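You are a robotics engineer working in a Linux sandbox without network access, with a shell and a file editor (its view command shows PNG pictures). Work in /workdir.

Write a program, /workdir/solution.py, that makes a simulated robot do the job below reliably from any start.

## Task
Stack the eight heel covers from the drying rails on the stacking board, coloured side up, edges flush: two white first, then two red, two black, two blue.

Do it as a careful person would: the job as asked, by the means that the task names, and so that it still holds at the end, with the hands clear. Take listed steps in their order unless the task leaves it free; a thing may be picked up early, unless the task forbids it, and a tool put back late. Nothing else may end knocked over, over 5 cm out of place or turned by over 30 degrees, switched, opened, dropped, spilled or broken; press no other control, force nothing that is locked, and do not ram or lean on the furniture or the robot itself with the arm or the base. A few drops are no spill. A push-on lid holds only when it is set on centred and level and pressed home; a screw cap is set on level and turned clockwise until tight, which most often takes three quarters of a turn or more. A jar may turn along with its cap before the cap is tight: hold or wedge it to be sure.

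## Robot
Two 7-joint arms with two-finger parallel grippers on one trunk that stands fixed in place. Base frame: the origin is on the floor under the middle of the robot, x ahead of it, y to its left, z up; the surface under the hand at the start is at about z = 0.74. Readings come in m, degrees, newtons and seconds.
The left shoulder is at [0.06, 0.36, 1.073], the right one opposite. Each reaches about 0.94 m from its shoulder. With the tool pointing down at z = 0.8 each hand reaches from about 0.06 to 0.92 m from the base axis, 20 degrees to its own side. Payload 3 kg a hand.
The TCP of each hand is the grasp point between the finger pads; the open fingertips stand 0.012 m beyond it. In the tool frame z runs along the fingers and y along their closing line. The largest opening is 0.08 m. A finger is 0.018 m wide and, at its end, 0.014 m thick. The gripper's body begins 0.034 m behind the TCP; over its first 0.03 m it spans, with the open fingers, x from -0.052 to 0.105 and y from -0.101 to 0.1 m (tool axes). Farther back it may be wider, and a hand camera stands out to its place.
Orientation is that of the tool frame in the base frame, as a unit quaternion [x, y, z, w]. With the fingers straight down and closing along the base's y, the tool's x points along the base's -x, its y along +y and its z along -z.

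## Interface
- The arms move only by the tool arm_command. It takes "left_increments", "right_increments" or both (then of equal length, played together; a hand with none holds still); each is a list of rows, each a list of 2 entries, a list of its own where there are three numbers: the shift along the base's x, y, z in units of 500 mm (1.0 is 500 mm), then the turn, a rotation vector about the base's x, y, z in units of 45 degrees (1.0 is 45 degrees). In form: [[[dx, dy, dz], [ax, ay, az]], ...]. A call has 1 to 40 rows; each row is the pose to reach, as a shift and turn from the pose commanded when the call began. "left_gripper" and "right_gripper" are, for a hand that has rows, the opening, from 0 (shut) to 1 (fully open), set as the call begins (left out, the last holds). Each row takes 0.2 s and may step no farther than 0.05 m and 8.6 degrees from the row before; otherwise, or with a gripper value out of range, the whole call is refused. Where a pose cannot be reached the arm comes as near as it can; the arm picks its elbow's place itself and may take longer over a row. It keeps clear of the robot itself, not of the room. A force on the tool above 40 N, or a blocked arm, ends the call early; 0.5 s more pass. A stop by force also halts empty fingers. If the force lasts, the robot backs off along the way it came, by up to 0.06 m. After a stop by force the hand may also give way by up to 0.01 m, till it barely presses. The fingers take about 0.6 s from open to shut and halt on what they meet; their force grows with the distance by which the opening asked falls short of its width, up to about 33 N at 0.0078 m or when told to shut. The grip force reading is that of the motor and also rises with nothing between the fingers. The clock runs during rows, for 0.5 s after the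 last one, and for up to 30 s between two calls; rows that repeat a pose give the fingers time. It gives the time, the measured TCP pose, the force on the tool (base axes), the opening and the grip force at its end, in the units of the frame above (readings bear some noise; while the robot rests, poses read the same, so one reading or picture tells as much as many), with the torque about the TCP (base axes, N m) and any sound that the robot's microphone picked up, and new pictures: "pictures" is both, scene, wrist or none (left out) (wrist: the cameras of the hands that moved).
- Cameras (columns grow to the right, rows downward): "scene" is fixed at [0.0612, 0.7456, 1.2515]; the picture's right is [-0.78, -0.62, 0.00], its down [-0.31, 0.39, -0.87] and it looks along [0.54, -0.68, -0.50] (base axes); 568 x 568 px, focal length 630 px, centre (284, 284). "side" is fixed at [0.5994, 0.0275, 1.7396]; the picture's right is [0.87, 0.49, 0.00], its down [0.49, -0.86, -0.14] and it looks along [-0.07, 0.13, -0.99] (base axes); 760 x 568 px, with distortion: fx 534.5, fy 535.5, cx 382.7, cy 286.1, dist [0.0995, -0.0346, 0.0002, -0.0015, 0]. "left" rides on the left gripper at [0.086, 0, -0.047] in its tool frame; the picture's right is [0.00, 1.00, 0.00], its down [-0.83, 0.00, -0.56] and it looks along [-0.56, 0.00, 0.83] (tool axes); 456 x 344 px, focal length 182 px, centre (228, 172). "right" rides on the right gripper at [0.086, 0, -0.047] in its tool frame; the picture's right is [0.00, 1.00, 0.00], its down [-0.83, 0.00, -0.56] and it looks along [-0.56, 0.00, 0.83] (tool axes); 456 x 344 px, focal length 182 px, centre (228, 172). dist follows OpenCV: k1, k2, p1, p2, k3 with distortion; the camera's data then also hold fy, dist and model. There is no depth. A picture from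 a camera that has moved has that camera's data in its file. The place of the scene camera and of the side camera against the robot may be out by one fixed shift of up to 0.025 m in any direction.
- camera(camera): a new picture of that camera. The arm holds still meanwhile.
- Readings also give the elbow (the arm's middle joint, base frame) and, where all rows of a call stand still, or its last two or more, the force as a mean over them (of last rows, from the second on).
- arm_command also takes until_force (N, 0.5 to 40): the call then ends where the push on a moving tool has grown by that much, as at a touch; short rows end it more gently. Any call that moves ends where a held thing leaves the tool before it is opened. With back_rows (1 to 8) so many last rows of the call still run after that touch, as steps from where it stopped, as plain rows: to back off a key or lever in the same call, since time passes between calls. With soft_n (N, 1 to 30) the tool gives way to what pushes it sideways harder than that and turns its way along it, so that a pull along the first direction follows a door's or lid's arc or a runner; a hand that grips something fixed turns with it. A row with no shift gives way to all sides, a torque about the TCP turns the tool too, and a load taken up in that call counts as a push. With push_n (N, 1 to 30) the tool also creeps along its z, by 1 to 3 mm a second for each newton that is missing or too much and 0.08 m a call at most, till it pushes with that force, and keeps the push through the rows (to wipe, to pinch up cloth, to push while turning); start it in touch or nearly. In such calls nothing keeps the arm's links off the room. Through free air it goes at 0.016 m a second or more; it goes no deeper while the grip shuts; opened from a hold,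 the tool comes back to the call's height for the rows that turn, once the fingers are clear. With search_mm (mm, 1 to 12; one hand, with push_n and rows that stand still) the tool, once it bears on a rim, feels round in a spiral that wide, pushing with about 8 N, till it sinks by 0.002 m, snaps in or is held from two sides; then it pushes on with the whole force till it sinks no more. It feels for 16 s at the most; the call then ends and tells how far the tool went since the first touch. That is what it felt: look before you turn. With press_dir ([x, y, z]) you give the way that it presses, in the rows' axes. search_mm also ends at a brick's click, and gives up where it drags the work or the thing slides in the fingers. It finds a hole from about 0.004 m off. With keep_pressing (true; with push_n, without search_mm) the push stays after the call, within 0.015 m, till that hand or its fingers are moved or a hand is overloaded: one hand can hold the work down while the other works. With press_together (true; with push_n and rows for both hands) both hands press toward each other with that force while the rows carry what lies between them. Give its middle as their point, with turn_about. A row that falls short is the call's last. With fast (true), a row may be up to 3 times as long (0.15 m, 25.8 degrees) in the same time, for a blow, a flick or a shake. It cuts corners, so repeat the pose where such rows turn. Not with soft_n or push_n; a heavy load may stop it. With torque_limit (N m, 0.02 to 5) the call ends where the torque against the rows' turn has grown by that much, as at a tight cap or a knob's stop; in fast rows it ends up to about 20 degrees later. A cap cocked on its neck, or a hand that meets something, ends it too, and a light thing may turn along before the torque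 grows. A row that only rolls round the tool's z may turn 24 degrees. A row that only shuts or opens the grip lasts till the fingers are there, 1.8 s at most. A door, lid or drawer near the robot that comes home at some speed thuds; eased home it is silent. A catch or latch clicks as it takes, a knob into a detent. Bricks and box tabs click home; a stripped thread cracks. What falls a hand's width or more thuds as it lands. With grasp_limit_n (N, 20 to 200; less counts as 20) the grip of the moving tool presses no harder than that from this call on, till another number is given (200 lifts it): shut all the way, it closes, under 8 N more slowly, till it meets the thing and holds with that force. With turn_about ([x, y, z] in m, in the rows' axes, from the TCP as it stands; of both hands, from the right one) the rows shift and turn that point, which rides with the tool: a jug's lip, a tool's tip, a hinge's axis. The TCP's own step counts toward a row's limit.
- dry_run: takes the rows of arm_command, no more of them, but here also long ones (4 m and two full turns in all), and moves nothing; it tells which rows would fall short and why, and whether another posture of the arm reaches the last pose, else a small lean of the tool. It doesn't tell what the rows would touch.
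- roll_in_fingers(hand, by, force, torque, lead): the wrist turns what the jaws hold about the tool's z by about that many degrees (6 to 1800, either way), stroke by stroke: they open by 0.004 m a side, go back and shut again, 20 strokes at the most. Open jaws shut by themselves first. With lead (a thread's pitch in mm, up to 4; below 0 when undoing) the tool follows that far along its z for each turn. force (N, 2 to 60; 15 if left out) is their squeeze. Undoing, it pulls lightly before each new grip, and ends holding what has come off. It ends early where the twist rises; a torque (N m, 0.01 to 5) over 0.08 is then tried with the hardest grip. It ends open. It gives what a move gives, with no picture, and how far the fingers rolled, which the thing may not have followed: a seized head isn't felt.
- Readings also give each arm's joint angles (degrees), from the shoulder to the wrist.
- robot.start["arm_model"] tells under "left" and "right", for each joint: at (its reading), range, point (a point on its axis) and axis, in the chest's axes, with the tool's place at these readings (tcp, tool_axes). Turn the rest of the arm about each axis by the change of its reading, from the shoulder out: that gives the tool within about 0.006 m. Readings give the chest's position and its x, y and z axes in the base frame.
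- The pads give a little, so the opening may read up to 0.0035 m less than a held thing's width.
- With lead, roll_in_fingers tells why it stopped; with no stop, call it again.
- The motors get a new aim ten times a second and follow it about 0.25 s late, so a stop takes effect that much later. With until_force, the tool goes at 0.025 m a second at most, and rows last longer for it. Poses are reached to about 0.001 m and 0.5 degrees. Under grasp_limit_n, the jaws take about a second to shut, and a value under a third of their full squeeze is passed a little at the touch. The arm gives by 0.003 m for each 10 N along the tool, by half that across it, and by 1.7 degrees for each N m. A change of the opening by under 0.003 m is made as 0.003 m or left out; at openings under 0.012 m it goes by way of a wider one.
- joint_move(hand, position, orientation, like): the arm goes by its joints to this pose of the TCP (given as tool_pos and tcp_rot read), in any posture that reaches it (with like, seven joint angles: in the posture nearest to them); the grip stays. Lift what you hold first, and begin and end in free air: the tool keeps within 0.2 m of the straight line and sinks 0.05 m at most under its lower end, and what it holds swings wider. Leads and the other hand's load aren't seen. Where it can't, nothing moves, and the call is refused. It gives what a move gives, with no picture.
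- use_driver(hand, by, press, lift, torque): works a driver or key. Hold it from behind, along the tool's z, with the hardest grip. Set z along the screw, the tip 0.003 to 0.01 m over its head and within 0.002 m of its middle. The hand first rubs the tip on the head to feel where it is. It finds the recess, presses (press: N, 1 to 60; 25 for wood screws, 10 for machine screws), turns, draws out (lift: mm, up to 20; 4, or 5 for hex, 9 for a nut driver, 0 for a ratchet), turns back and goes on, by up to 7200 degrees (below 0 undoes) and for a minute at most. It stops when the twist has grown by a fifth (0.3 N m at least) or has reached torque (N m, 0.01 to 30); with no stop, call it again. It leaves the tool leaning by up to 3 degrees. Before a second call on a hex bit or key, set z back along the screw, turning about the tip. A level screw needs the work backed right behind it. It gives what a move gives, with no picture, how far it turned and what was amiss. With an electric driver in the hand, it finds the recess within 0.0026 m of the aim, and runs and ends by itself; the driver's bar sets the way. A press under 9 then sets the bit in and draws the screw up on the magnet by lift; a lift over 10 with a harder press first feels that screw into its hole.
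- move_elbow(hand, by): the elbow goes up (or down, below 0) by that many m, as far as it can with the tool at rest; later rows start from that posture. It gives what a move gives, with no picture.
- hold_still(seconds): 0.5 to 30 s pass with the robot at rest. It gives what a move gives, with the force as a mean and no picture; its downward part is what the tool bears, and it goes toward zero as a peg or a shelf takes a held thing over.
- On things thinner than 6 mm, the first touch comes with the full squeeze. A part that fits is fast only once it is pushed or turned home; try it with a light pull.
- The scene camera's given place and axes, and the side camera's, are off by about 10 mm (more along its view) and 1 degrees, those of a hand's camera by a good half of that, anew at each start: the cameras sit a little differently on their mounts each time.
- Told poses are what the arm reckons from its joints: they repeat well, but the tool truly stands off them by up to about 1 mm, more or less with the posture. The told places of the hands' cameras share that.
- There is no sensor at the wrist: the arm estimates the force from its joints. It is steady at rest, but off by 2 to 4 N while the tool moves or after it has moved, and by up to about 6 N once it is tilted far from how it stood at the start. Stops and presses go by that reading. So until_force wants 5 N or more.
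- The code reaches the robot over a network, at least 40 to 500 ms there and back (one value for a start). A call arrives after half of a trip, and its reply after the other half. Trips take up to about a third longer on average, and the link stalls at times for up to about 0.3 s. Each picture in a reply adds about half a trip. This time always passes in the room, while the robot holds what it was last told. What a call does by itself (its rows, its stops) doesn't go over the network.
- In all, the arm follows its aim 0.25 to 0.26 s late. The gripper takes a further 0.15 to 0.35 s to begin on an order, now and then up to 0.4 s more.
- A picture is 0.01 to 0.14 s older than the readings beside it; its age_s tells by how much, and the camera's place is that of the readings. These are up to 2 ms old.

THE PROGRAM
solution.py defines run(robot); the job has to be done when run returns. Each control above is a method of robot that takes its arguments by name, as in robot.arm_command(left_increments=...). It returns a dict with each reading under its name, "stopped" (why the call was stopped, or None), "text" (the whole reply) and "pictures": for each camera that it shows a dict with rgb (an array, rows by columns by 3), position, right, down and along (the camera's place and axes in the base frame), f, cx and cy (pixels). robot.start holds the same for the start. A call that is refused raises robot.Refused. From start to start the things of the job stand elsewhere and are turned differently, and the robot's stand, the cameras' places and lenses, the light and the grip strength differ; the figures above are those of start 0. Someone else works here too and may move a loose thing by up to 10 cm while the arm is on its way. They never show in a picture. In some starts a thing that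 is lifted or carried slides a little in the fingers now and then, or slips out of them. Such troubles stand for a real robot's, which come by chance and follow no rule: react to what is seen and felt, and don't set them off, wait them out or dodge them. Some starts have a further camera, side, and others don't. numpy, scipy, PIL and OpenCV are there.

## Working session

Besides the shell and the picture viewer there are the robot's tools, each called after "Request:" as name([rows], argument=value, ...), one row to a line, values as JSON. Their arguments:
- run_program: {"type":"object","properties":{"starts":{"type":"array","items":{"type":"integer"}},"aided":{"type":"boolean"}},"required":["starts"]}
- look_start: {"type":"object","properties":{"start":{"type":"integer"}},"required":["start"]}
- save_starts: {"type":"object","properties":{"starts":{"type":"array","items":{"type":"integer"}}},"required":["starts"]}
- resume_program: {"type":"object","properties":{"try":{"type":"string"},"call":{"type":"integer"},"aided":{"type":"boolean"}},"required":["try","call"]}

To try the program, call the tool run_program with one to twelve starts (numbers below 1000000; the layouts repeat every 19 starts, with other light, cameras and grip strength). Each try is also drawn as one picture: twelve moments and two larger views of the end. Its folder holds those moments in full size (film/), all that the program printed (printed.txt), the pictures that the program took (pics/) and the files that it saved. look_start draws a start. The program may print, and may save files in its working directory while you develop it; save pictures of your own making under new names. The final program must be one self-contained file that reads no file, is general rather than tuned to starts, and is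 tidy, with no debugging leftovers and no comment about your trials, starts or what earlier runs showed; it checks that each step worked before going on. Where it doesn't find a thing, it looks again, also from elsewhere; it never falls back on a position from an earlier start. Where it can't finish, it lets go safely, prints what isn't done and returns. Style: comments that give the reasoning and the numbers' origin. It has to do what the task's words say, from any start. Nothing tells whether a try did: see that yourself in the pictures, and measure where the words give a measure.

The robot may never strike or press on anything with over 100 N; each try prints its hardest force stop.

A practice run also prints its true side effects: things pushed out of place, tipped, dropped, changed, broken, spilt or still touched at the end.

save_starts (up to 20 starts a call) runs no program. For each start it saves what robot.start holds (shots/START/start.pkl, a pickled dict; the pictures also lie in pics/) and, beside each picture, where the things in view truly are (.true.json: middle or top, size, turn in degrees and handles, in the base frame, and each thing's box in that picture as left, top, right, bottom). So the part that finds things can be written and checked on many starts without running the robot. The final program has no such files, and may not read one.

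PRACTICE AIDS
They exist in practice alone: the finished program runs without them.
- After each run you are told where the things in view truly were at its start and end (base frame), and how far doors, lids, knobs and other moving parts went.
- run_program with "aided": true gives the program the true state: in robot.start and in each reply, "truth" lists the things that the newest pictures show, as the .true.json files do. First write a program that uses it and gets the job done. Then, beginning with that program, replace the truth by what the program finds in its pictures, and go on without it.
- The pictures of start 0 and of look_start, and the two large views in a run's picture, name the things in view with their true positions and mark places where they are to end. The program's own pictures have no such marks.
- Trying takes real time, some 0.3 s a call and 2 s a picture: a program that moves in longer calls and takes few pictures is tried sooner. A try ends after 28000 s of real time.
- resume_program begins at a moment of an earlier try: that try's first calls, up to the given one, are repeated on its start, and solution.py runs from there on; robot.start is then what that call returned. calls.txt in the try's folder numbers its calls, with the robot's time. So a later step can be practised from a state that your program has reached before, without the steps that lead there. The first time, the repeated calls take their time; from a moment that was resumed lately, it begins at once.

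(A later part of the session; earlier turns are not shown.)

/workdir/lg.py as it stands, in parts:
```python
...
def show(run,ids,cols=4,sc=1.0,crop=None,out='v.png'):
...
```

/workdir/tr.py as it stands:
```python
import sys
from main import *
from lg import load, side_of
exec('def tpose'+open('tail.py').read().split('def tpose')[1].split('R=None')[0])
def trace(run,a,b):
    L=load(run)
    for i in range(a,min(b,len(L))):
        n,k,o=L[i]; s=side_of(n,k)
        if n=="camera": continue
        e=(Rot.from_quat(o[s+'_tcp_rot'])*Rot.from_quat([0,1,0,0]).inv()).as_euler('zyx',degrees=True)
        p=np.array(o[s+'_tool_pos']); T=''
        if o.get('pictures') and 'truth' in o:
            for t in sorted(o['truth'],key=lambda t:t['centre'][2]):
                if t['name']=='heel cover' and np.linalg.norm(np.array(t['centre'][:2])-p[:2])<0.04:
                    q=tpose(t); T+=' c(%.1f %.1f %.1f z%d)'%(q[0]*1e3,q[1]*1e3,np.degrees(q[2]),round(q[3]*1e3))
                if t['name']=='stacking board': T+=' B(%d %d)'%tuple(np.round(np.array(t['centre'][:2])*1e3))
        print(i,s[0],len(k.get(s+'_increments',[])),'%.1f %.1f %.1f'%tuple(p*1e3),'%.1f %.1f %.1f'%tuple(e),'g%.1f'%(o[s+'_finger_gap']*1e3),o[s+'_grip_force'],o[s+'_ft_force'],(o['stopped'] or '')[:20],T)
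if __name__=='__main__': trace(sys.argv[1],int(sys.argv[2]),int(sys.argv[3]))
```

Request:
run_program(starts=[41], aided=true)

```text
start 41: the program ran to its end; ended at 409 s after 212 calls; force stops 0; side effects: none; picture: runs/012_start41/film.png
truly, at the start (base frame, m): heel cover middle [0.595, 0.294, 0.77], its own corners [[0.564, 0.317, 0.771], [0.538, 0.271, 0.77], [0.652, 0.271, 0.77], [0.626, 0.317, 0.771]], 100% lying open; heel cover middle [0.595, -0.158, 0.77], its own corners [[0.564, -0.135, 0.771], [0.538, -0.181, 0.77], [0.652, -0.181, 0.77], [0.626, -0.135, 0.771]], 100% lying open; heel cover middle [0.595, 0.372, 0.77], its own corners [[0.564, 0.395, 0.771], [0.538, 0.349, 0.77], [0.652, 0.349, 0.77], [0.626, 0.395, 0.771]], 100% lying open; heel cover middle [0.595, -0.314, 0.77], its own corners [[0.564, -0.291, 0.771], [0.538, -0.337, 0.77], [0.652, -0.337, 0.77], [0.626, -0.291, 0.771]], 100% lying open; heel cover middle [0.595, 0.138, 0.77], its own corners [[0.564, 0.161, 0.771], [0.538, 0.115, 0.77], [0.652, 0.115, 0.77], [0.626, 0.161, 0.771]], 100% lying open; heel cover middle [0.595, -0.236, 0.77], its own corners [[0.564, -0.213, 0.771], [0.538, -0.259, 0.77], [0.652, -0.259, 0.77], [0.626, -0.213, 0.771]], 100% lying open; heel cover middle [0.595, 0.216, 0.77], its own corners [[0.564, 0.239, 0.771], [0.538, 0.193, 0.77], [0.652, 0.193, 0.77], [0.626, 0.239, 0.771]], 100% lying open; heel cover middle [0.595, -0.392, 0.77], its own corners [[0.564, -0.369, 0.771], [0.538, -0.415, 0.77], [0.652, -0.415, 0.77], [0.626, -0.369, 0.771]], 100% lying open; stacking board middle [0.652, 0.006, 0.747], turned -60.0 degrees
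truly, at the end (base frame, m): heel cover middle [0.605, 0.236, 0.771], its own corners [[0.574, 0.258, 0.772], [0.548, 0.213, 0.771], [0.662, 0.212, 0.77], [0.636, 0.258, 0.772]], 100% lying open; heel cover middle [0.592, 0.232, 0.77], its own corners [[0.557, 0.249, 0.771], [0.539, 0.2, 0.77], [0.652, 0.218, 0.769], [0.619, 0.259, 0.771]], 100% lying open; heel cover middle [0.595, 0.372, 0.77], its own corners [[0.564, 0.395, 0.771], [0.538, 0.349, 0.77], [0.652, 0.349, 0.77], [0.626, 0.395, 0.771]], 100% lying open; heel cover middle [0.595, -0.314, 0.77], its own corners [[0.564, -0.291, 0.771], [0.538, -0.337, 0.77], [0.652, -0.337, 0.77], [0.626, -0.291, 0.771]], 100% lying open; heel cover middle [0.595, 0.138, 0.77], its own corners [[0.564, 0.161, 0.771], [0.538, 0.115, 0.77], [0.652, 0.115, 0.77], [0.626, 0.161, 0.771]], 100% lying open; heel cover middle [0.595, -0.236, 0.77], its own corners [[0.564, -0.213, 0.771], [0.538, -0.259, 0.77], [0.652, -0.259, 0.77], [0.626, -0.213, 0.771]], 100% lying open; heel cover middle [0.6, 0.193, 0.77], its own corners [[0.566, 0.211, 0.771], [0.547, 0.162, 0.77], [0.66, 0.179, 0.769], [0.627, 0.22, 0.771]], 100% lying open; heel cover middle [0.595, -0.392, 0.77], its own corners [[0.564, -0.369, 0.771], [0.538, -0.415, 0.77], [0.652, -0.415, 0.77], [0.626, -0.369, 0.771]], 100% lying open; stacking board middle [0.653, 0.003, 0.747], turned -60.0 degrees; white block heel middle [0.265, 0.81, 0.762], turned -65.0 degrees
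Not done (a white cover could not be stacked). Still to be stacked: white, red, red, black, black, blue, blue.
```

```bash
cd /workdir && grep -vE "still_held|pick ->|locate|contours|calib|find_stack|fit lay|> shift" runs/012_start41/notes.txt | cut -c1-120 | tail -n +7 | head -90
```

```text
[27] > stack white(595.9 -146.4 -0.1 771.1 0.0 0.2 0.6)
[28]    fit tried white (-0.7 0.4 0.0 0.2 0.1 -0.4 0.1) 1.00 mm 0.8
[33]   inject (5, 0, -3)
[37]    fit tried white (0.1 0.9 -0.5 0.0 0.0 0.0 -0.0) 0.84 mm 1.4
[37]    fit tried white (0.3 -0.5 -0.6 0.0 0.0 -0.0 -0.0) 0.98 mm 1.3
[37]    fit tried white (14.7 -1.9 -9.1 0.0 0.0 0.0 -0.0) 0.84 mm 17.9
[37]    fit tried white (-20.3 -2.7 11.4 0.0 0.0 -0.0 -0.0) 0.98 mm 24.3
[37]    fit tried white (1.2 -3.3 -2.2 0.0 0.0 0.0 0.0) 0.25 mm 6.0
[37]   TRUE before (4.4 -0.6 -3.6) [[0.652, 0.006]]
[47]   inject (0, 0, 0)
[51]    fit tried white (0.3 -0.6 -0.4 0.0 0.0 -0.0 -0.0) 1.00 mm 1.1
[51] make_flush -> True
[51]   TRUE final (-0.3 -1.3 0.2) [[0.652, 0.006]]
[51] > stack white(595.1 304.6 0.1 771.1 -0.0 0.1 0.3)
[54]    fit tried white (-0.1 0.1 -0.0 0.3 0.1 -0.3 0.1) 0.98 mm 0.2
[59]   inject (5, 0, 0)
[63]    fit tried white (6.7 1.3 -0.6 0.0 0.0 0.0 -0.0) 1.00 mm 7.1
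[63]   TRUE before (0.2 -0.3 0.0) (5.6 0.8 -0.5) [[0.652, 0.006]]
[73]   inject (0, 0, 0)
[77]    fit tried white (-5.8 -0.2 1.4 -0.0 -0.0 0.0 -0.0) 0.88 mm 6.2
[77]   TRUE before (-5.8 -0.6 1.4) (-1.3 1.0 0.8) [[0.652, 0.006]]
[87]   inject (0, 0, 0)
[91]    fit tried white (-5.3 -0.7 1.8 -0.0 -0.0 0.0 -0.0) 0.99 mm 6.0
[91]   TRUE before (-5.2 -1.0 2.1) (5.1 0.5 -1.4) [[0.652, 0.006]]
[101]   inject (0, 0, 0)
[105]    fit tried white (-5.3 -0.6 1.8 0.0 0.0 -0.0 0.0) 0.99 mm 6.0
[105] make_flush -> False
[105]   TRUE final (-5.2 -1.0 2.1) (10.6 -0.7 -4.9) [[0.652, 0.006]]
[107]    fit tried white (-0.9 -0.0 -0.9 4.9 2.0 4.1 -5.3) 0.80 mm 1.6
[107]    fit tried white (-2.4 -1.4 -1.9 4.9 2.0 4.1 -5.3) 0.80 mm 4.8
[107]    fit tried white (-7.2 -1.8 0.3 4.9 0.2 -3.9 -1.2) 0.64 mm 7.5
[107]    fit tried white (17.9 -1.8 -13.3 4.7 0.4 6.8 -2.4) 0.81 mm 22.5
[107]    fit tried white (-8.9 -4.3 -2.8 8.6 -1.8 -9.0 -5.7) 0.57 mm 12.7
[108] STOP stopped in row 8 (left hand): the force on the tool changed by as much as was asked; the commanded p
[111] > put_back left -0.55
[116]    fit tried white (-0.7 0.1 -0.1 3.5 1.3 0.3 -1.3) 0.76 mm 0.8
[116]    fit tried white (-1.2 -0.4 -0.1 3.4 1.2 0.3 -0.2) 0.75 mm 1.4
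[116]    fit tried white (-5.7 -1.3 1.9 3.5 -0.4 -0.5 2.3) 0.53 mm 6.5
[116]    fit tried white (10.6 -0.9 -5.1 2.9 0.3 0.2 0.5) 0.36 mm 12.4
[116]    fit tried white (0.0 0.0 0.0 0.0 0.0 0.0 0.0) 0.00 mm 0.0
[119] > put_back left 0.00
[124]    fit tried white (-0.3 -8.1 -1.8 2.6 0.4 0.3 0.1) 0.78 mm 10.3
[124]    fit tried white (0.5 -1.0 -2.1 2.8 0.3 0.4 0.3) 0.75 mm 3.6
[124]    fit tried white (-8.1 -0.1 2.8 0.4 -0.1 -0.3 -0.2) 0.53 mm 9.0
[124]    fit tried white (16.3 -0.9 -14.8 4.6 0.0 0.0 0.0) 0.64 mm 23.1
[124]    fit tried white (16.2 -1.8 -8.9 4.8 0.1 0.2 0.5) 0.35 mm 19.3
[125]    fit tried white (0.1 -0.1 -0.4 3.3 0.4 0.4 0.1) 0.85 mm 0.6
[125]    fit tried white (0.9 -0.6 -2.4 3.5 0.2 0.5 0.6) 0.81 mm 3.5
[125]    fit tried white (-16.9 -1.4 7.5 4.8 -0.4 -0.7 -0.8) 0.79 mm 19.4
[125]    fit tried white (0.0 0.0 0.0 0.0 0.0 0.0 0.0) 0.00 mm 0.0
[125]    fit tried white (16.9 -2.1 -14.8 4.3 0.0 0.1 0.3) 0.66 mm 22.6
[128] > put_back left 0.00
[133]    fit tried white (-2.5 -1.7 0.4 5.9 0.3 1.0 -1.5) 0.70 mm 3.2
[133]    fit tried white (-1.7 -0.6 -2.1 6.2 0.4 1.0 -1.5) 0.69 mm 4.1
[133]    fit tried white (-4.5 -1.5 -0.9 4.7 -1.9 -0.3 1.8) 0.68 mm 5.5
[133]    fit tried white (18.0 -2.5 -16.7 4.8 0.2 0.8 -1.1) 0.67 mm 25.0
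[133]    fit tried white (0.0 0.0 0.0 0.0 0.0 0.0 0.0) 0.00 mm 0.0
[136] > put_back left -0.01
[141]    fit tried white (4.3 -5.9 -0.5 6.7 -1.1 0.1 1.3) 0.75 mm 7.8
[141]    fit tried white (0.1 0.5 -3.7 6.1 0.4 0.9 -1.6) 0.69 mm 5.1
[141]    fit tried white (-4.5 -0.2 -2.1 4.1 -1.8 -0.6 1.5) 0.67 mm 6.2
[141]    fit tried white (19.7 -2.7 -15.7 6.1 0.4 0.9 -1.6) 0.69 mm 25.1
[141]    fit tried white (-15.7 -0.9 7.2 -0.2 -0.1 -0.1 -0.2) 0.43 mm 18.1
[144] > put_back left 0.01
[149]    fit tried white (3.2 -4.8 -5.8 2.7 0.9 -0.5 -2.8) 0.19 mm 11.9
[149]    fit tried white (-1.8 0.4 -2.4 6.1 0.1 0.7 -1.8) 0.65 mm 4.3
[149]    fit tried white (-6.6 -0.4 -0.7 4.0 -1.8 -0.7 1.0) 0.67 mm 7.0
[149]    fit tried white (18.7 -1.5 -20.4 6.0 0.2 0.6 -1.8) 0.64 mm 29.8
[149]    fit tried white (2.9 2.7 -2.1 -3.5 0.8 0.1 1.1) 0.39 mm 5.7
[150]    fit tried white (0.1 1.1 1.7 1.6 0.2 -8.0 5.7) 0.70 mm 3.2
[150]    fit tried white (-3.9 1.7 -1.5 8.1 -2.9 5.6 -3.3) 0.82 mm 5.7
[150]    fit tried white (-9.7 0.0 6.8 2.1 -1.8 -8.7 6.3) 0.70 mm 12.1
[150]    fit tried white (14.7 -1.2 -12.0 7.7 -2.4 8.4 1.7) 0.80 mm 19.2
[150]    fit tried white (-13.2 -2.8 2.3 9.6 -6.7 -16.1 -7.0) 0.56 mm 14.3
[151]    fit tried white (-2.1 -1.3 1.3 -0.5 0.4 1.8 -1.6) 0.81 mm 3.4
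[151]    fit tried white (0.4 -0.4 -0.2 -0.4 -2.4 7.0 -4.6) 0.80 mm 0.7
[151]    fit tried white (13.7 -0.1 -15.0 3.7 -3.1 14.3 -0.6) 0.79 mm 22.2
[151]    fit tried white (-4.5 0.9 2.4 -2.0 -3.8 -5.5 2.1) 0.72 mm 5.6
[151]    fit tried white (7.3 2.7 -8.1 9.0 0.6 20.7 7.0) 0.42 mm 14.0
[154] > put_back left -0.09
[159]    fit tried white (0.0 0.0 0.0 0.0 0.0 0.0 0.0) 0.00 mm 0.0
[159]    fit tried white (-3.7 0.4 -1.6 6.6 0.0 1.0 -1.4) 0.67 mm 5.0
[159]    fit tried white (16.3 -1.5 -16.5 6.5 0.1 1.0 -1.4) 0.67 mm 24.3
[159]    fit tried white (-7.1 0.6 0.2 3.8 -1.5 -0.7 0.9) 0.68 mm 7.2
[159]    fit tried white (7.7 1.9 -2.1 -4.9 0.2 0.2 -0.1) 0.40 mm 8.7
[160]    fit tried white (-0.4 0.7 1.7 1.8 -0.2 -7.9 5.4) 0.71 mm 2.9
[160]    fit tried white (-4.4 1.2 -0.6 8.5 -2.9 5.8 -3.4) 0.82 mm 5.0
[160]    fit tried white (-18.8 -1.7 8.8 5.7 -1.7 -0.2 3.1) 0.82 mm 21.8
[160]    fit tried white (15.5 -0.9 -15.5 8.4 -2.8 5.8 -3.1) 0.83 mm 23.3
[160]    fit tried white (2.5 -11.8 -11.9 -2.4 -2.7 -1.2 0.8) 0.71 mm 26.0
```

```bash
cd /workdir && grep calib runs/012_start41/notes.txt; python tr.py 012_start41 59 106 | cut -c1-72; python -c "
from lg import *
show('012_start41',[63,77,91,105],cols=4,sc=1.4,crop=(100,40,370,290))"
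```

```text
[11] calibrate -> [(-0.1 0.9 -6.7 -0.9 -1.6 -3.4) (648.4 11.9 30.5 755.5 0.0 0.0 0.0)]
[24] calibrate -> [(6.1 -0.3 8.4 10.5 -7.0 -2.8) (648.3 13.0 30.3 755.5 0.0 0.0 0.0)]
59 l 6 648.0 11.7 815.1 29.4 -0.1 -0.3 g35.9 0.2 [-0.8, 0.1, 1.2]   B(65
60 l 8 652.7 14.6 770.0 29.4 -0.1 -0.3 g36.1 0.8 [0.3, 0.4, 0.5]  
61 l 1 652.7 14.6 770.1 29.4 -0.1 -0.3 g50.2 0.1 [0.2, 0.4, 0.4]  
62 l 3 652.2 14.7 791.7 29.4 -0.1 -0.3 g50.2 0.2 [-0.8, 0.2, -1.8]  
63 l 3 648.3 11.3 811.2 30.3 0.1 -0.3 g50.2 0.0 [-0.4, 0.0, 0.0]   B(652
64 l 4 654.2 16.6 776.5 29.8 0.0 -0.4 g50.2 0.1 [-1.5, -0.4, 2.3]  
65 l 5 653.7 15.9 769.2 29.8 0.0 -0.4 g50.2 0.1 [-0.3, 0.1, 1.6]  
66 l 3 653.7 15.8 769.3 29.8 0.0 -0.4 g50.2 0.0 [-0.3, 0.0, 1.6]  
67 l 3 653.7 15.8 769.3 29.8 0.0 -0.4 g50.2 0.0 [-0.3, 0.1, 1.6]  
68 l 3 653.7 15.8 769.3 29.8 0.0 -0.4 g50.2 0.1 [-0.2, 0.1, 1.6]  
69 l 3 653.8 16.0 768.1 29.8 0.0 -0.4 g50.2 0.1 [-0.5, 0.0, 1.8]  
70 l 3 653.9 15.9 769.3 29.8 0.0 -0.4 g50.2 0.0 [-0.5, -0.5, 0.4]  
71 l 1 653.9 15.9 769.3 29.8 0.0 -0.4 g36.1 0.3 [-0.5, -0.5, 0.3]  
72 l 1 653.9 16.0 774.7 29.8 0.0 -0.4 g36.1 0.2 [-0.9, -1.1, -0.9]  
73 l 3 648.8 11.8 774.6 30.3 0.1 -0.3 g36.1 0.6 [-0.1, -0.3, -0.7]  
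74 l 3 648.3 12.4 770.6 30.3 0.1 -0.3 g36.1 0.4 [-0.9, -0.2, 0.8]  
75 l 1 648.3 12.5 770.6 30.3 0.1 -0.3 g50.2 0.1 [-0.9, -0.3, 0.8]  
76 l 3 648.1 12.7 792.1 30.3 0.1 -0.3 g50.2 0.0 [0.2, 0.7, -1.5]  
77 l 3 648.6 12.3 811.4 30.3 0.1 -0.3 g50.2 0.0 [0.0, -0.1, -0.2]   B(65
78 l 4 643.4 8.7 776.5 31.6 0.0 -0.3 g50.2 0.1 [1.1, -0.8, 1.0]  
79 l 5 643.5 8.8 769.0 31.6 0.0 -0.3 g50.2 0.1 [0.0, -1.1, 1.9]  
80 l 3 643.5 8.8 769.1 31.6 0.0 -0.3 g50.2 0.0 [0.0, -1.2, 1.8]  
81 l 3 643.5 8.8 769.0 31.6 0.0 -0.3 g50.2 0.1 [0.0, -1.1, 1.9]  
82 l 3 643.5 8.9 768.5 31.6 0.0 -0.3 g50.2 0.1 [0.4, -1.0, 1.9]  
83 l 3 643.5 8.9 768.5 31.6 0.0 -0.3 g50.2 0.0 [0.4, -1.0, 1.9]  
84 l 3 643.5 8.9 768.5 31.6 0.0 -0.3 g50.2 0.2 [0.3, -1.0, 1.9]  
85 l 1 643.5 8.9 768.5 31.6 0.0 -0.3 g36.4 0.9 [0.4, -1.1, 1.9]  
86 l 1 643.4 8.9 774.6 31.6 0.0 -0.3 g36.1 0.1 [-0.3, -0.2, -1.3]  
87 l 3 648.3 11.8 774.5 30.3 0.1 -0.3 g36.1 0.4 [-2.1, -0.8, -0.7]  
88 l 3 648.5 12.2 770.2 30.3 0.1 -0.3 g36.4 0.5 [-1.2, -0.6, 0.6]  
89 l 1 648.5 12.2 770.3 30.3 0.1 -0.3 g50.2 0.1 [-1.3, -0.6, 0.6]  
90 l 3 648.9 12.4 791.6 30.3 0.1 -0.3 g50.2 0.1 [-0.6, -1.0, -2.5]  
91 l 3 648.4 11.9 811.7 30.3 0.1 -0.3 g50.2 0.0 [-0.5, -0.2, -1.1]   B(6
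92 l 4 644.4 8.2 776.9 32.2 0.2 -0.3 g50.2 0.2 [-1.0, -0.2, 0.1]  
93 l 5 644.2 8.3 769.2 32.2 0.2 -0.3 g50.2 0.0 [-0.5, -1.0, 0.7]  
94 l 3 644.3 8.3 769.3 32.2 0.2 -0.3 g50.2 0.0 [-0.5, -1.1, 0.7]  
95 l 3 644.2 8.3 768.1 32.2 0.2 -0.3 g50.2 0.0 [-0.4, -0.8, 0.6]  
96 l 3 644.2 8.3 768.1 32.2 0.2 -0.3 g50.2 0.1 [-0.4, -0.9, 0.5]  
97 l 3 644.2 8.3 768.1 32.2 0.2 -0.3 g50.2 0.1 [-0.4, -0.8, 0.5]  
98 l 3 644.3 8.3 769.2 32.2 0.2 -0.3 g50.2 0.0 [-0.8, -1.1, 0.3]  
99 l 1 644.3 8.3 769.1 32.2 0.2 -0.3 g36.4 0.3 [-0.8, -1.0, 0.3]  
100 l 1 644.2 8.4 774.5 32.2 0.2 -0.3 g36.4 0.2 [-0.1, 0.1, -2.1]  
101 l 3 648.3 11.7 774.6 30.6 0.2 -0.3 g36.4 0.1 [-2.3, 0.0, -1.2]  
102 l 3 648.3 11.4 770.4 30.7 0.2 -0.3 g36.4 0.0 [-1.6, -0.8, 0.4]  
103 l 1 649.1 12.2 770.1 30.7 0.2 -0.3 g50.2 0.0 [-1.8, -0.8, 0.2]  
104 l 3 648.6 12.5 792.3 30.7 0.2 -0.3 g50.2 0.1 [-1.5, -0.5, -1.8]  
105 l 3 648.4 12.1 811.2 30.7 0.2 -0.3 g50.2 0.1 [-0.9, -0.9, -0.1]   B(
```

View /workdir/v.png

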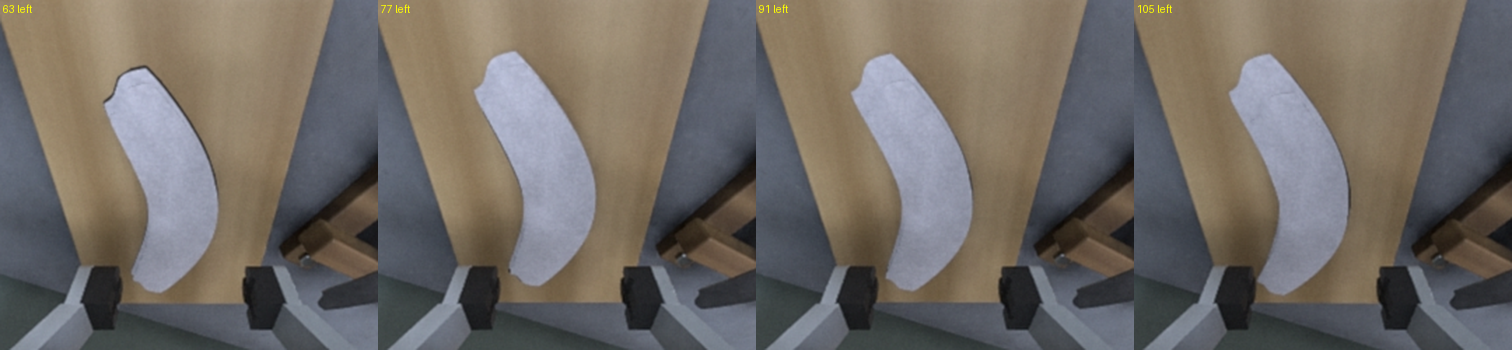

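```bash
cd /workdir && ls && sed -n 1,420p main.py
```

```text
arm.py
ba.pkl
ba.py
blue.npy
dev.py
e2.py
e3.py
e4.py
e5.py
lg.py
lib0.py
m_left.png
m_right.png
m_scene.png
main.py
mm.py
mont.py
pics
runs
shape0.py
shots
solution.py
start0
summ.py
t1.py
t_col.py
t_hand.py
t_search.py
tail.py
tr.py
v.png
vis.py
x1.py
z1.png
zres.py
"""Stack the eight heel covers on the outline that is drawn on the stacking board.

Each hand serves the rack on its own side and finds everything with its own camera, which it first
calibrates on the drawn outline. It takes a cover by the edges of its waist, lays it on the stack,
squares the stack between its fingers and checks the result in a picture.
"""
from dataclasses import dataclass

import cv2
import numpy as np
from scipy.interpolate import CubicSpline
from scipy.ndimage import gaussian_filter1d
from scipy.optimize import least_squares
from scipy.spatial.transform import Rotation as Rot

ORDER = ["white", "white", "red", "red", "black", "black", "blue", "blue"]
MM = 0.001

# Heights of the three surfaces and the sizes of the things, as measured on the workplace.
BENCH, BOARD, RAILS = 0.740, 0.755, 0.770
LEATHER = 1.03 * MM                  # what one cover adds to the stack
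BOARD_HALF = np.array([0.095, 0.060])
BOARD_MIDDLE = np.array([0, -0.0073])  # in the frame of the drawn outline

TIP = 0.012                          # the fingertips stand this far beyond the TCP
CLEAR = 1.9 * MM                     # the arm misses a height by up to 1 mm, and a fingertip drags what it bears on
EYE = 0.054                          # with the TCP this high over a cover, all of it shows clear of the fingers
ABOVE_RAILS = RAILS + TIP + 0.010    # the empty hand clears the racks
CARRY = RAILS + 0.045                # a held cover clears the racks even where its tips hang down

# Openings. The waist is about 39 mm wide between the fingers.
OPEN = 0.050                         # fits between the neighbours on the rails, which are 78 mm apart
GRIP = 0.0365                        # arches the leather a little, which keeps its tips up; it springs back flat
DEPTH = 3.5 * MM                     # how far the fingertips reach below a cover's face when they take it
SPRING = 0.3 * MM                    # as it springs flat, it shifts by this much toward its hollow edge

OVERTURN = 1.033                     # held leather turns this much farther than the wrist
FLUSH = 2.2 * MM                     # about three times what laying and measuring scatter
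NEAR = 0.015                         # a cover this close to its place on the stack is pushed there, not picked again
TOUCH = 7                            # N, clear of the error of the force reading


class Trouble(Exception):
    """The job cannot go on."""


# ---------------------------------------------------------------------------------------------
# The shape of a cover

def cover_outline():
    """Points and outward normals of a cover's edge, measured in mm from close pictures.

    The cover's own frame: x along its length, y toward the bulging edge, origin in
    the middle of the waist, where the fingers take it.
    """
    def arc(x, y, at):
        curve = CubicSpline(np.r_[-np.array(x[:0:-1]), x], np.r_[y[:0:-1], y])
        return np.c_[at, curve(at)]

    outer = arc([0, 12, 24, 36, 48, 60, 71], [19.1, 18.2, 15.0, 10.1, 3.5, -4.8, -14.2],
                np.linspace(1.2, 69.0, 26))
    end = [[70.4, -19.5], [69.7, -21.6], [68.8, -23.5], [66.6, -25.9], [63.3, -27.6], [60.0, -29.5],
           [58.4, -31.5]]
    inner = arc([0, 9, 18, 28, 38, 48, 57], [-18.4, -19.2, -21.1, -23.8, -27.3, -31.0, -33.5],
                np.linspace(55.0, 1.2, 20))
    points = np.vstack([outer, end, inner])
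    along = np.vstack([np.gradient(np.array(part), axis=0) for part in (outer, end, inner)])
    normals = along[:, ::-1] * [-1, 1] / np.linalg.norm(along, axis=1, keepdims=True)
    return np.vstack([points, points[::-1] * [-1, 1]]) * MM, np.vstack([normals, normals[::-1] * [-1, 1]])


EDGE, NORMAL = cover_outline()
INSIDE = np.array([[x, y - 0.0056 * x * x] for x in np.linspace(-54, 54, 19) for y in (-8, 0, 8)]) * MM

# A pose is [x, y, yaw, z, pitch, roll, droop]: the last three are the slopes along and
# across the cover and how far its tips hang down.
X, Y, YAW, Z, PITCH, ROLL, DROOP = range(7)

# How far each entry of a pose may plausibly be off a guess.
LYING = [0.005, 0.005, 0.10, 0.002, 0.01, 0.01, 0.001]
STRAYED = [0.005, 0.005, 0.10, 0.008, 0.10, 0.10, 0.004]
STACKED = [0.005, 0.005, 0.10, 1e-6, 1e-6, 1e-6, 1e-6]
HELD = [0.004, 0.004, 0.06, 0.003, 0.08, 0.08, 0.003]


def flat_pose(x, y, yaw, z):
    return np.array([x, y, yaw, z, 0.0, 0.0, 0.0])


def turn2(angle):
    return np.array([[np.cos(angle), -np.sin(angle)], [np.sin(angle), np.cos(angle)]])


def wrap(angle):
    return (angle + np.pi) % (2 * np.pi) - np.pi


def place_points(pose, points):
    """Base-frame places of points given in the cover's own frame."""
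    u, v = points.T
    z = pose[Z] + pose[PITCH] * u + pose[ROLL] * v - pose[DROOP] * (u / 0.071) ** 2
    flat = points * np.sqrt(np.clip(1 - pose[[PITCH, ROLL]] ** 2, 0.1, 1))
    return np.c_[flat @ turn2(pose[YAW]).T + pose[:2], z]


def point_of(pose, x, y):
    return pose[:2] + turn2(pose[YAW]) @ [x, y]


def mismatch(a, b):
    """How far the edge of a cover at pose a lies from that at pose b at most, seen from above."""
    return np.linalg.norm(EDGE @ (turn2(a[YAW]) - turn2(b[YAW])).T + a[:2] - b[:2], axis=1).max()


def overlies(pose, under):
    """Which edge points of a cover lie over the face of another one."""
    contour = (place_points(under, EDGE)[:, :2] / MM).astype(np.float32)
    return np.array([cv2.pointPolygonTest(contour, (x, y), True) > 0.6
                     for x, y, _ in place_points(pose, EDGE) / MM])


# ---------------------------------------------------------------------------------------------
# Finding that shape in a picture

class View:
    """A picture of a hand camera, with the true pose of that camera."""

    def __init__(self, reply, side, mount):
        picture = reply["pictures"][side]
        self.rgb = picture["rgb"].astype(np.float32)
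        self.f = np.array([picture["f"], picture.get("fy", picture["f"])])
        self.centre = np.array([picture["cx"], picture["cy"]]) - 0.5  # pixel middles count from 0
        self.told_place = np.array(picture["position"])
        self.told_axes = Rot.from_matrix(np.array([picture[k] for k in ("right", "down", "along")]).T)
        self.tcp = np.array(reply[side + "_tool_pos"])
        self.set_mount(mount)
        self.clear = self.finger_mask(Rot.from_quat(reply[side + "_tcp_rot"]), reply[side + "_finger_gap"])
        # The grey bench fills most of the upper two thirds and serves as the measure of brightness.
        upper = self.rgb[:len(self.rgb) * 2 // 3:4, ::4].reshape(-1, 3)
        greyness = upper.min(1) / (upper.max(1) + 1)
        self.grey = np.median(upper[greyness >= min(0.75, np.percentile(greyness, 80)), 1])

    def set_mount(self, mount):
        """mount: the shift and the rotation vector by which the camera sits off, in its own axes."""
        self.place = self.told_place + self.told_axes.apply(mount[:3])
        self.axes = (self.told_axes * Rot.from_rotvec(mount[3:])).as_matrix()

    def project(self, points):
        seen = (points - self.place) @ self.axes
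        return seen[..., :2] / np.maximum(seen[..., 2:], 0.005) * self.f + self.centre

    def finger_mask(self, tool, gap):
        """1 where the picture shows the room, 0 on the fingers and at the picture's rim."""
        mask = np.zeros(self.rgb.shape[:2], np.uint8)
        mask[2:-2, 2:-2] = 1
        for sign in (-1, 1):
            for z0, z1, outer in ((0.013, -0.011, 0.015), (-0.010, -0.04, 0.030)):  # pad, then shank
                corners = [[x, sign * (gap / 2 + y), z] for x in (-0.011, 0.011)
                           for z, ys in ((z0, (-0.002, 0.015)), (z1, (-0.002, outer))) for y in ys]
                pixels = self.project(self.tcp + tool.apply(corners))
                cv2.fillConvexPoly(mask, cv2.convexHull(np.round(pixels).astype(np.int32)), 0)
        return mask

    def sample(self, pixels, image=None, how=cv2.INTER_CUBIC):
        pixels = np.clip(np.atleast_3d(pixels.T).T, -9999, 9999).astype(np.float32)
        return cv2.remap(self.rgb if image is None else image, pixels[..., 0], pixels[..., 1], how)

    def shows(self, pixels):
        return self.sample(pixels, self.clear, cv2.INTER_NEAREST) > 0

    def colours(self, points):
        """The names of the colours at those points that are in view. A cover's tan back counts as wood.

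        The limits lie about midway between the leathers' values; the 8 keeps grain in dark places out.
        """
        pixels = self.project(points)
        r, g, b = self.sample(pixels).reshape(-1, 3)[self.shows(pixels).ravel()].T
        return np.select([r > 1.7 * g + 8, b > 1.4 * r + 8, r > 1.18 * b + 8, g > 0.87 * self.grey],
                         ["red", "blue", "wood", "white"], "black")


def face_colour(view, pose):
    """The colour that fills a contour, or None if none does."""
    names, counts = np.unique(view.colours(place_points(pose, INSIDE)), return_counts=True)
    if counts.sum() < len(INSIDE) / 3 or counts.max() < 0.8 * counts.sum():
        return None
    return str(names[counts.argmax()])


def board_around(view, pose, margin):
    """Whether the board lies, to within margin, where it would if the drawn outline had this pose."""
    half, steps = BOARD_HALF - margin, np.linspace(-1, 1, 15)
    sides = [np.c_[steps, np.full(15, s)] for s in (-1, 1)] + [np.c_[np.full(15, s), steps] for s in (-1, 1)]
    level = flat_pose(*pose[:3], BOARD)
    seen = [view.colours(place_points(level, side * half + BOARD_MIDDLE)) for side in sides]
    # The stack or a stray cover may hide a part of a side; bare bench along a side means that the board is off.
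    shares = [np.mean(names == "wood") for names in seen if len(names) > 3]
    return len(shares) > 2 and min(shares) > 0.45 and np.mean(shares) > 0.8


def search(view, z, centre, half, most=8):
    """Rough poses of the cover-shaped contours at height z within half of centre, best first.

    Only the direction of edges counts, so any colour on any ground is found, the drawn line too.
    """
    cell, radius = 1.5 * MM, 0.075
    xs, ys = (np.arange(c - h - radius, c + h + radius, cell) for c, h in zip(centre, half))
    grid = np.meshgrid(xs, ys)
    pixels = view.project(np.dstack([*grid, np.full_like(grid[0], z)]))
    top = cv2.GaussianBlur(np.log(view.sample(pixels, how=cv2.INTER_LINEAR) + 20), (0, 0), 0.7)
    gx, gy = cv2.Sobel(top, cv2.CV_32F, 1, 0) / 8, cv2.Sobel(top, cv2.CV_32F, 0, 1) / 8
    xx, yy, xy = (cv2.GaussianBlur(m.sum(2), (0, 0), 0.8) for m in (gx * gx, gy * gy, gx * gy))
    weight = cv2.erode(view.shows(pixels).astype(np.uint8), np.ones((5, 5), np.uint8)) / (xx + yy + 0.03 ** 2)
    field = [cv2.GaussianBlur(m * weight, (0, 0), 1.0) for m in (xx - yy, 2 * xy)]  # doubled edge angle
    best, best_yaw = np.full(weight.shape, -1.0, np.float32), np.zeros(weight.shape)
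    r = int(radius / cell) + 1
    for yaw in np.radians(np.arange(0, 360, 3)):
        col, row = (np.round(EDGE @ turn2(yaw).T / cell).astype(int) + r).T
        doubled = 2 * (np.arctan2(NORMAL[:, 1], NORMAL[:, 0]) + yaw)
        score = 0
        for part, wanted in zip(field, (np.cos(doubled), np.sin(doubled))):
            kernel = np.zeros((2 * r + 1, 2 * r + 1), np.float32)
            np.add.at(kernel, (row, col), wanted / len(EDGE))
            score = score + cv2.filter2D(part, -1, kernel, borderType=cv2.BORDER_CONSTANT)
        best_yaw[score > best] = yaw
        best = np.maximum(best, score)
    best[:r - 1], best[1 - r:], best[:, :r - 1], best[:, 1 - r:] = -1, -1, -1, -1
    found = []
    while len(found) < most and best.max() > 0.25:  # a whole contour scores 0.5 to 1
        row, col = np.unravel_index(best.argmax(), best.shape)
        found.append(flat_pose(xs[col], ys[row], wrap(best_yaw[row, col]), z))
        cv2.circle(best, (int(col), int(row)), int(0.02 / cell), -1, -1)
    return found


def find_edges(view, pose, colour, reach):
    """Where the edge (for "wood": the drawn line) lies within reach pixels of where the pose puts it.

    Gives for each outline point whether it was seen, its pixel and the edge's normal there.
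    """
    at = view.project(place_points(pose, EDGE))
    ahead = view.project(place_points(pose, EDGE + NORMAL[:, ::-1] * [-1e-4, 1e-4])) - at
    outward = view.project(place_points(pose, EDGE + NORMAL * 1e-4)) - at
    normal = ahead[:, ::-1] * [-1, 1] / (np.linalg.norm(ahead, axis=1, keepdims=True) + 1e-12)
    normal *= np.sign((normal * outward).sum(1, keepdims=True))
    step = 0.25
    offsets = np.arange(-reach - 2, reach + 2.01, step)
    pixels = at[:, None] + offsets[None, :, None] * normal[:, None]
    tangent = normal[:, None, ::-1] * [-1, 1]
    profile = sum(view.sample(pixels + k * tangent) for k in (-1, 0, 1)) / 3  # averaged against grain
    r, g, b = np.moveaxis(profile, 2, 0)
    if colour == "wood":
        strength = gaussian_filter1d(r + g, 4, axis=1, order=2) * 3
    elif colour == "black":
        # Any change of colour counts, but less so once the way out has crossed something bright.
        brighter = r + g + b - np.median((r + g + b)[:, :6], axis=1, keepdims=True)
        strength = np.linalg.norm(gaussian_filter1d(profile, 3, axis=1, order=1), axis=2)
        strength /= 1 + (np.maximum.accumulate(brighter, 1) / 150) ** 2
    else:
        # Each measure is high on that leather, and low on wood, bench and the other leathers.
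        measure = {"red": r - g - np.abs(g - b), "blue": b - (r + g) / 2, "white": b}[colour]
        strength = -gaussian_filter1d(measure, 3, axis=1, order=1)
    strength[:, :7] = strength[:, -7:] = 0
    rows = np.arange(len(at))
    k = (strength * np.exp(-0.5 * (offsets / reach) ** 2)).argmax(1).clip(2, len(offsets) - 3)
    for _ in range(2):  # climb to the very peak, which the weighting shifts a little
        k = (k + np.argmax([strength[rows, k + d] for d in (-1, 0, 1)], axis=0) - 1).clip(2, len(offsets) - 3)
    left, peak, right = (strength[rows, k + d] for d in (-1, 0, 1))
    offset = offsets[k] + step * np.clip(0.5 * (left - right) / np.minimum(left - 2 * peak + right, -1e-9), -1, 1)
    seen = view.shows(pixels[:, ::4]).all(1) & (peak > 0.7) & (np.abs(offset) < reach)
    return seen, at + offset[:, None] * normal, normal


def edge_errors(view, pose, seen, pixels, normals):
    return ((view.project(place_points(pose, EDGE[seen])) - pixels[seen]) * normals[seen]).sum(1)


def fit(view, guess, colour, spread, reaches=(12, 7, 4, 2.5, 2), under=None):
    """Refine a pose on the picture's edges. Gives it and the share of the outline that agrees within a pixel.

    under: the pose of a cover of the same colour beneath it, against which no edge can show.
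    """
    spread = np.r_[spread, 0.3]  # the last unknown: by how many pixels glare swells the contour
    shift, pose = np.zeros(8), guess

    def errors(s):
        return edge_errors(view, guess + (s * spread)[:7], seen, pixels, normals) + s[7] * spread[7]

    def residuals(s):
        e = errors(s) / max(0.3, reach / 6)
        return np.r_[np.sign(e) * np.sqrt(np.log1p(e * e)), s]  # Cauchy loss: stray edges count little

    for reach in reaches:
        hidden = np.zeros(len(EDGE), bool) if under is None else overlies(pose, under)
        seen, pixels, normals = find_edges(view, pose, colour, reach)
        seen &= ~hidden
        if seen.sum() < 20:
            return guess, 0.0
        shift = least_squares(residuals, shift, method="lm", x_scale=1.0, max_nfev=200).x
        pose = guess + (shift * spread)[:7]
    return pose, float((np.abs(errors(shift)) < 1.0).sum() / (~hidden).sum())


def best_fit(view, guess, colour, spread, under=None):
    """The pose of a contour of that colour that lies within 4 cm of the guess, or None."""
    def tried(start):
        pose, share = fit(view, start, colour, spread, under=under)
        return share * (face_colour(view, pose) == colour), pose

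    fits = [tried(guess)]
    if fits[0][0] < 0.85:
        fits += [tried(rough) for rough in search(view, guess[Z], guess[:2], (0.04, 0.04), 4)]
    share, pose = max(fits, key=lambda f: f[0])
    return pose if share > 0.65 else None


def contours(view, heights, spread):
    """Colour and pose of every cover, and of the drawn outline, that a view from high up shows."""
    fits = []
    for z in heights:
        for rough in search(view, z, view.tcp[:2] + [0.04, 0], (0.16, 0.24), 12):
            colour = face_colour(view, rough)
            if colour:
                pose, share = fit(view, rough, colour, spread, (5, 3, 2, 2))
                if share > 0.65 and face_colour(view, pose) == colour:
                    fits.append((share, colour, pose))
    found = []
    for _, colour, pose in sorted(fits, key=lambda f: -f[0]):
        # From so high up, one contour also fits tolerably at other heights along the line of sight.
        middle = view.project(pose[[X, Y, Z]])
        if all(colour != c or np.linalg.norm(view.project(p[[X, Y, Z]]) - middle) > 12 for c, p in found):
            found.append((colour, pose))
    return found


def calibrate(views, guess):
    """A camera's true mount, from views of the drawn outline, whose height is known.

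    Gives the mount and the outline's pose, or None if the views do not agree.
    """
    spread = np.array([0.006] * 3 + [0.012] * 3)  # about what the mounts are said to be off
    # First fit each view on its own, since the told camera poses are too far off for a joint start.
    edges = []
    for view in views:
        fits = [fit(view, rough, "wood", [0.01, 0.01, 0.1, 0.01, 0.02, 0.02, 1e-6], (9, 6, 4, 2.5))
                for rough in search(view, guess[Z], guess[:2], (0.03, 0.03), 4)]
        if not fits:
            return None
        edges.append(find_edges(view, max(fits, key=lambda f: f[1])[0], "wood", 2))

    def errors(x):
        for view in views:
            view.set_mount(x[:6] * spread)
        pose = guess + np.r_[x[6:9] * 0.01, np.zeros(4)]
        return pose, [edge_errors(view, pose, *e) for view, e in zip(views, edges)]

    x = least_squares(lambda x: np.r_[np.concatenate(errors(x)[1]) / 0.4, x[:6]], np.zeros(9), loss="soft_l1").x
    pose, left_over = errors(x)
    if min((np.abs(e) < 1.0).sum() for e in left_over) < 0.7 * len(EDGE):
        return None
    return x[:6] * spread, pose


# ---------------------------------------------------------------------------------------------
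# Moving a hand

def pointing_down(yaw):
    return Rot.from_euler("z", yaw) * Rot.from_quat([0, 1, 0, 0])


class Hand:
    """One arm, always with its fingers straight down, and its camera."""

    def __init__(self, robot, side):
        self.robot, self.side = robot, side
        self.sign = 1 if side == "left" else -1
        self.mount = np.zeros(6)
        self.target = None  # the drawn outline in this hand's own reckoning, which is good to about 1 mm only
        self.reply = robot.start
        self.yaw = 0.0      # not wrapped: it also tells which way round the wrist is wound
        self.take_measured_pose()

    @property
    def measured(self):
        return np.array(self.reply[self.side + "_tool_pos"])

    @property
    def measured_turn(self):
        return Rot.from_quat(self.reply[self.side + "_tcp_rot"])

    def take_measured_pose(self):
        self.place, self.turn = self.measured, self.measured_turn
        self.yaw += (self.turn * pointing_down(self.yaw).inv()).as_rotvec()[2]

    def yaw_along(self, pose, turn=0.0):
        """A wrist angle that lines the hand up with a cover, either way round, and leaves room for a turn.

        The right wrist goes from about -65 to 200 degrees, the left one is its mirror image.
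        """
        lowest = np.radians(-65) + max(0, self.sign * turn)
        return -self.sign * ((-self.sign * pose[YAW] - lowest) % np.pi + lowest)

    def send(self, places, turns, gap=None, **options):
        """Play rows given as poses in the base frame."""
        options[self.side + "_increments"] = [
            [((p - self.place) / 0.5).tolist(), ((r * self.turn.inv()).as_rotvec(degrees=True) / 45).tolist()]
            for p, r in zip(places, turns)]
        if gap is not None:
            options[self.side + "_gripper"] = gap / 0.08
        self.reply = self.robot.arm_command(**options)
        self.place, self.turn = places[-1], turns[-1]

    def move(self, xy, z, yaw=None, step=0.035, rest=0, **options):
        """Go in a straight line, easing in and out. Tells whether the hand got there."""
        place, yaw = np.array([xy[0], xy[1], z]), self.yaw if yaw is None else yaw
        for _ in range(2):
            start, start_yaw = self.place, self.yaw
            lean = (self.turn * pointing_down(start_yaw).inv()).as_rotvec()
            # The eased path is up to pi/2 times as fast as its mean; a row may turn by 8.6 degrees.
            count = max(np.linalg.norm(place - start) / step,
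```

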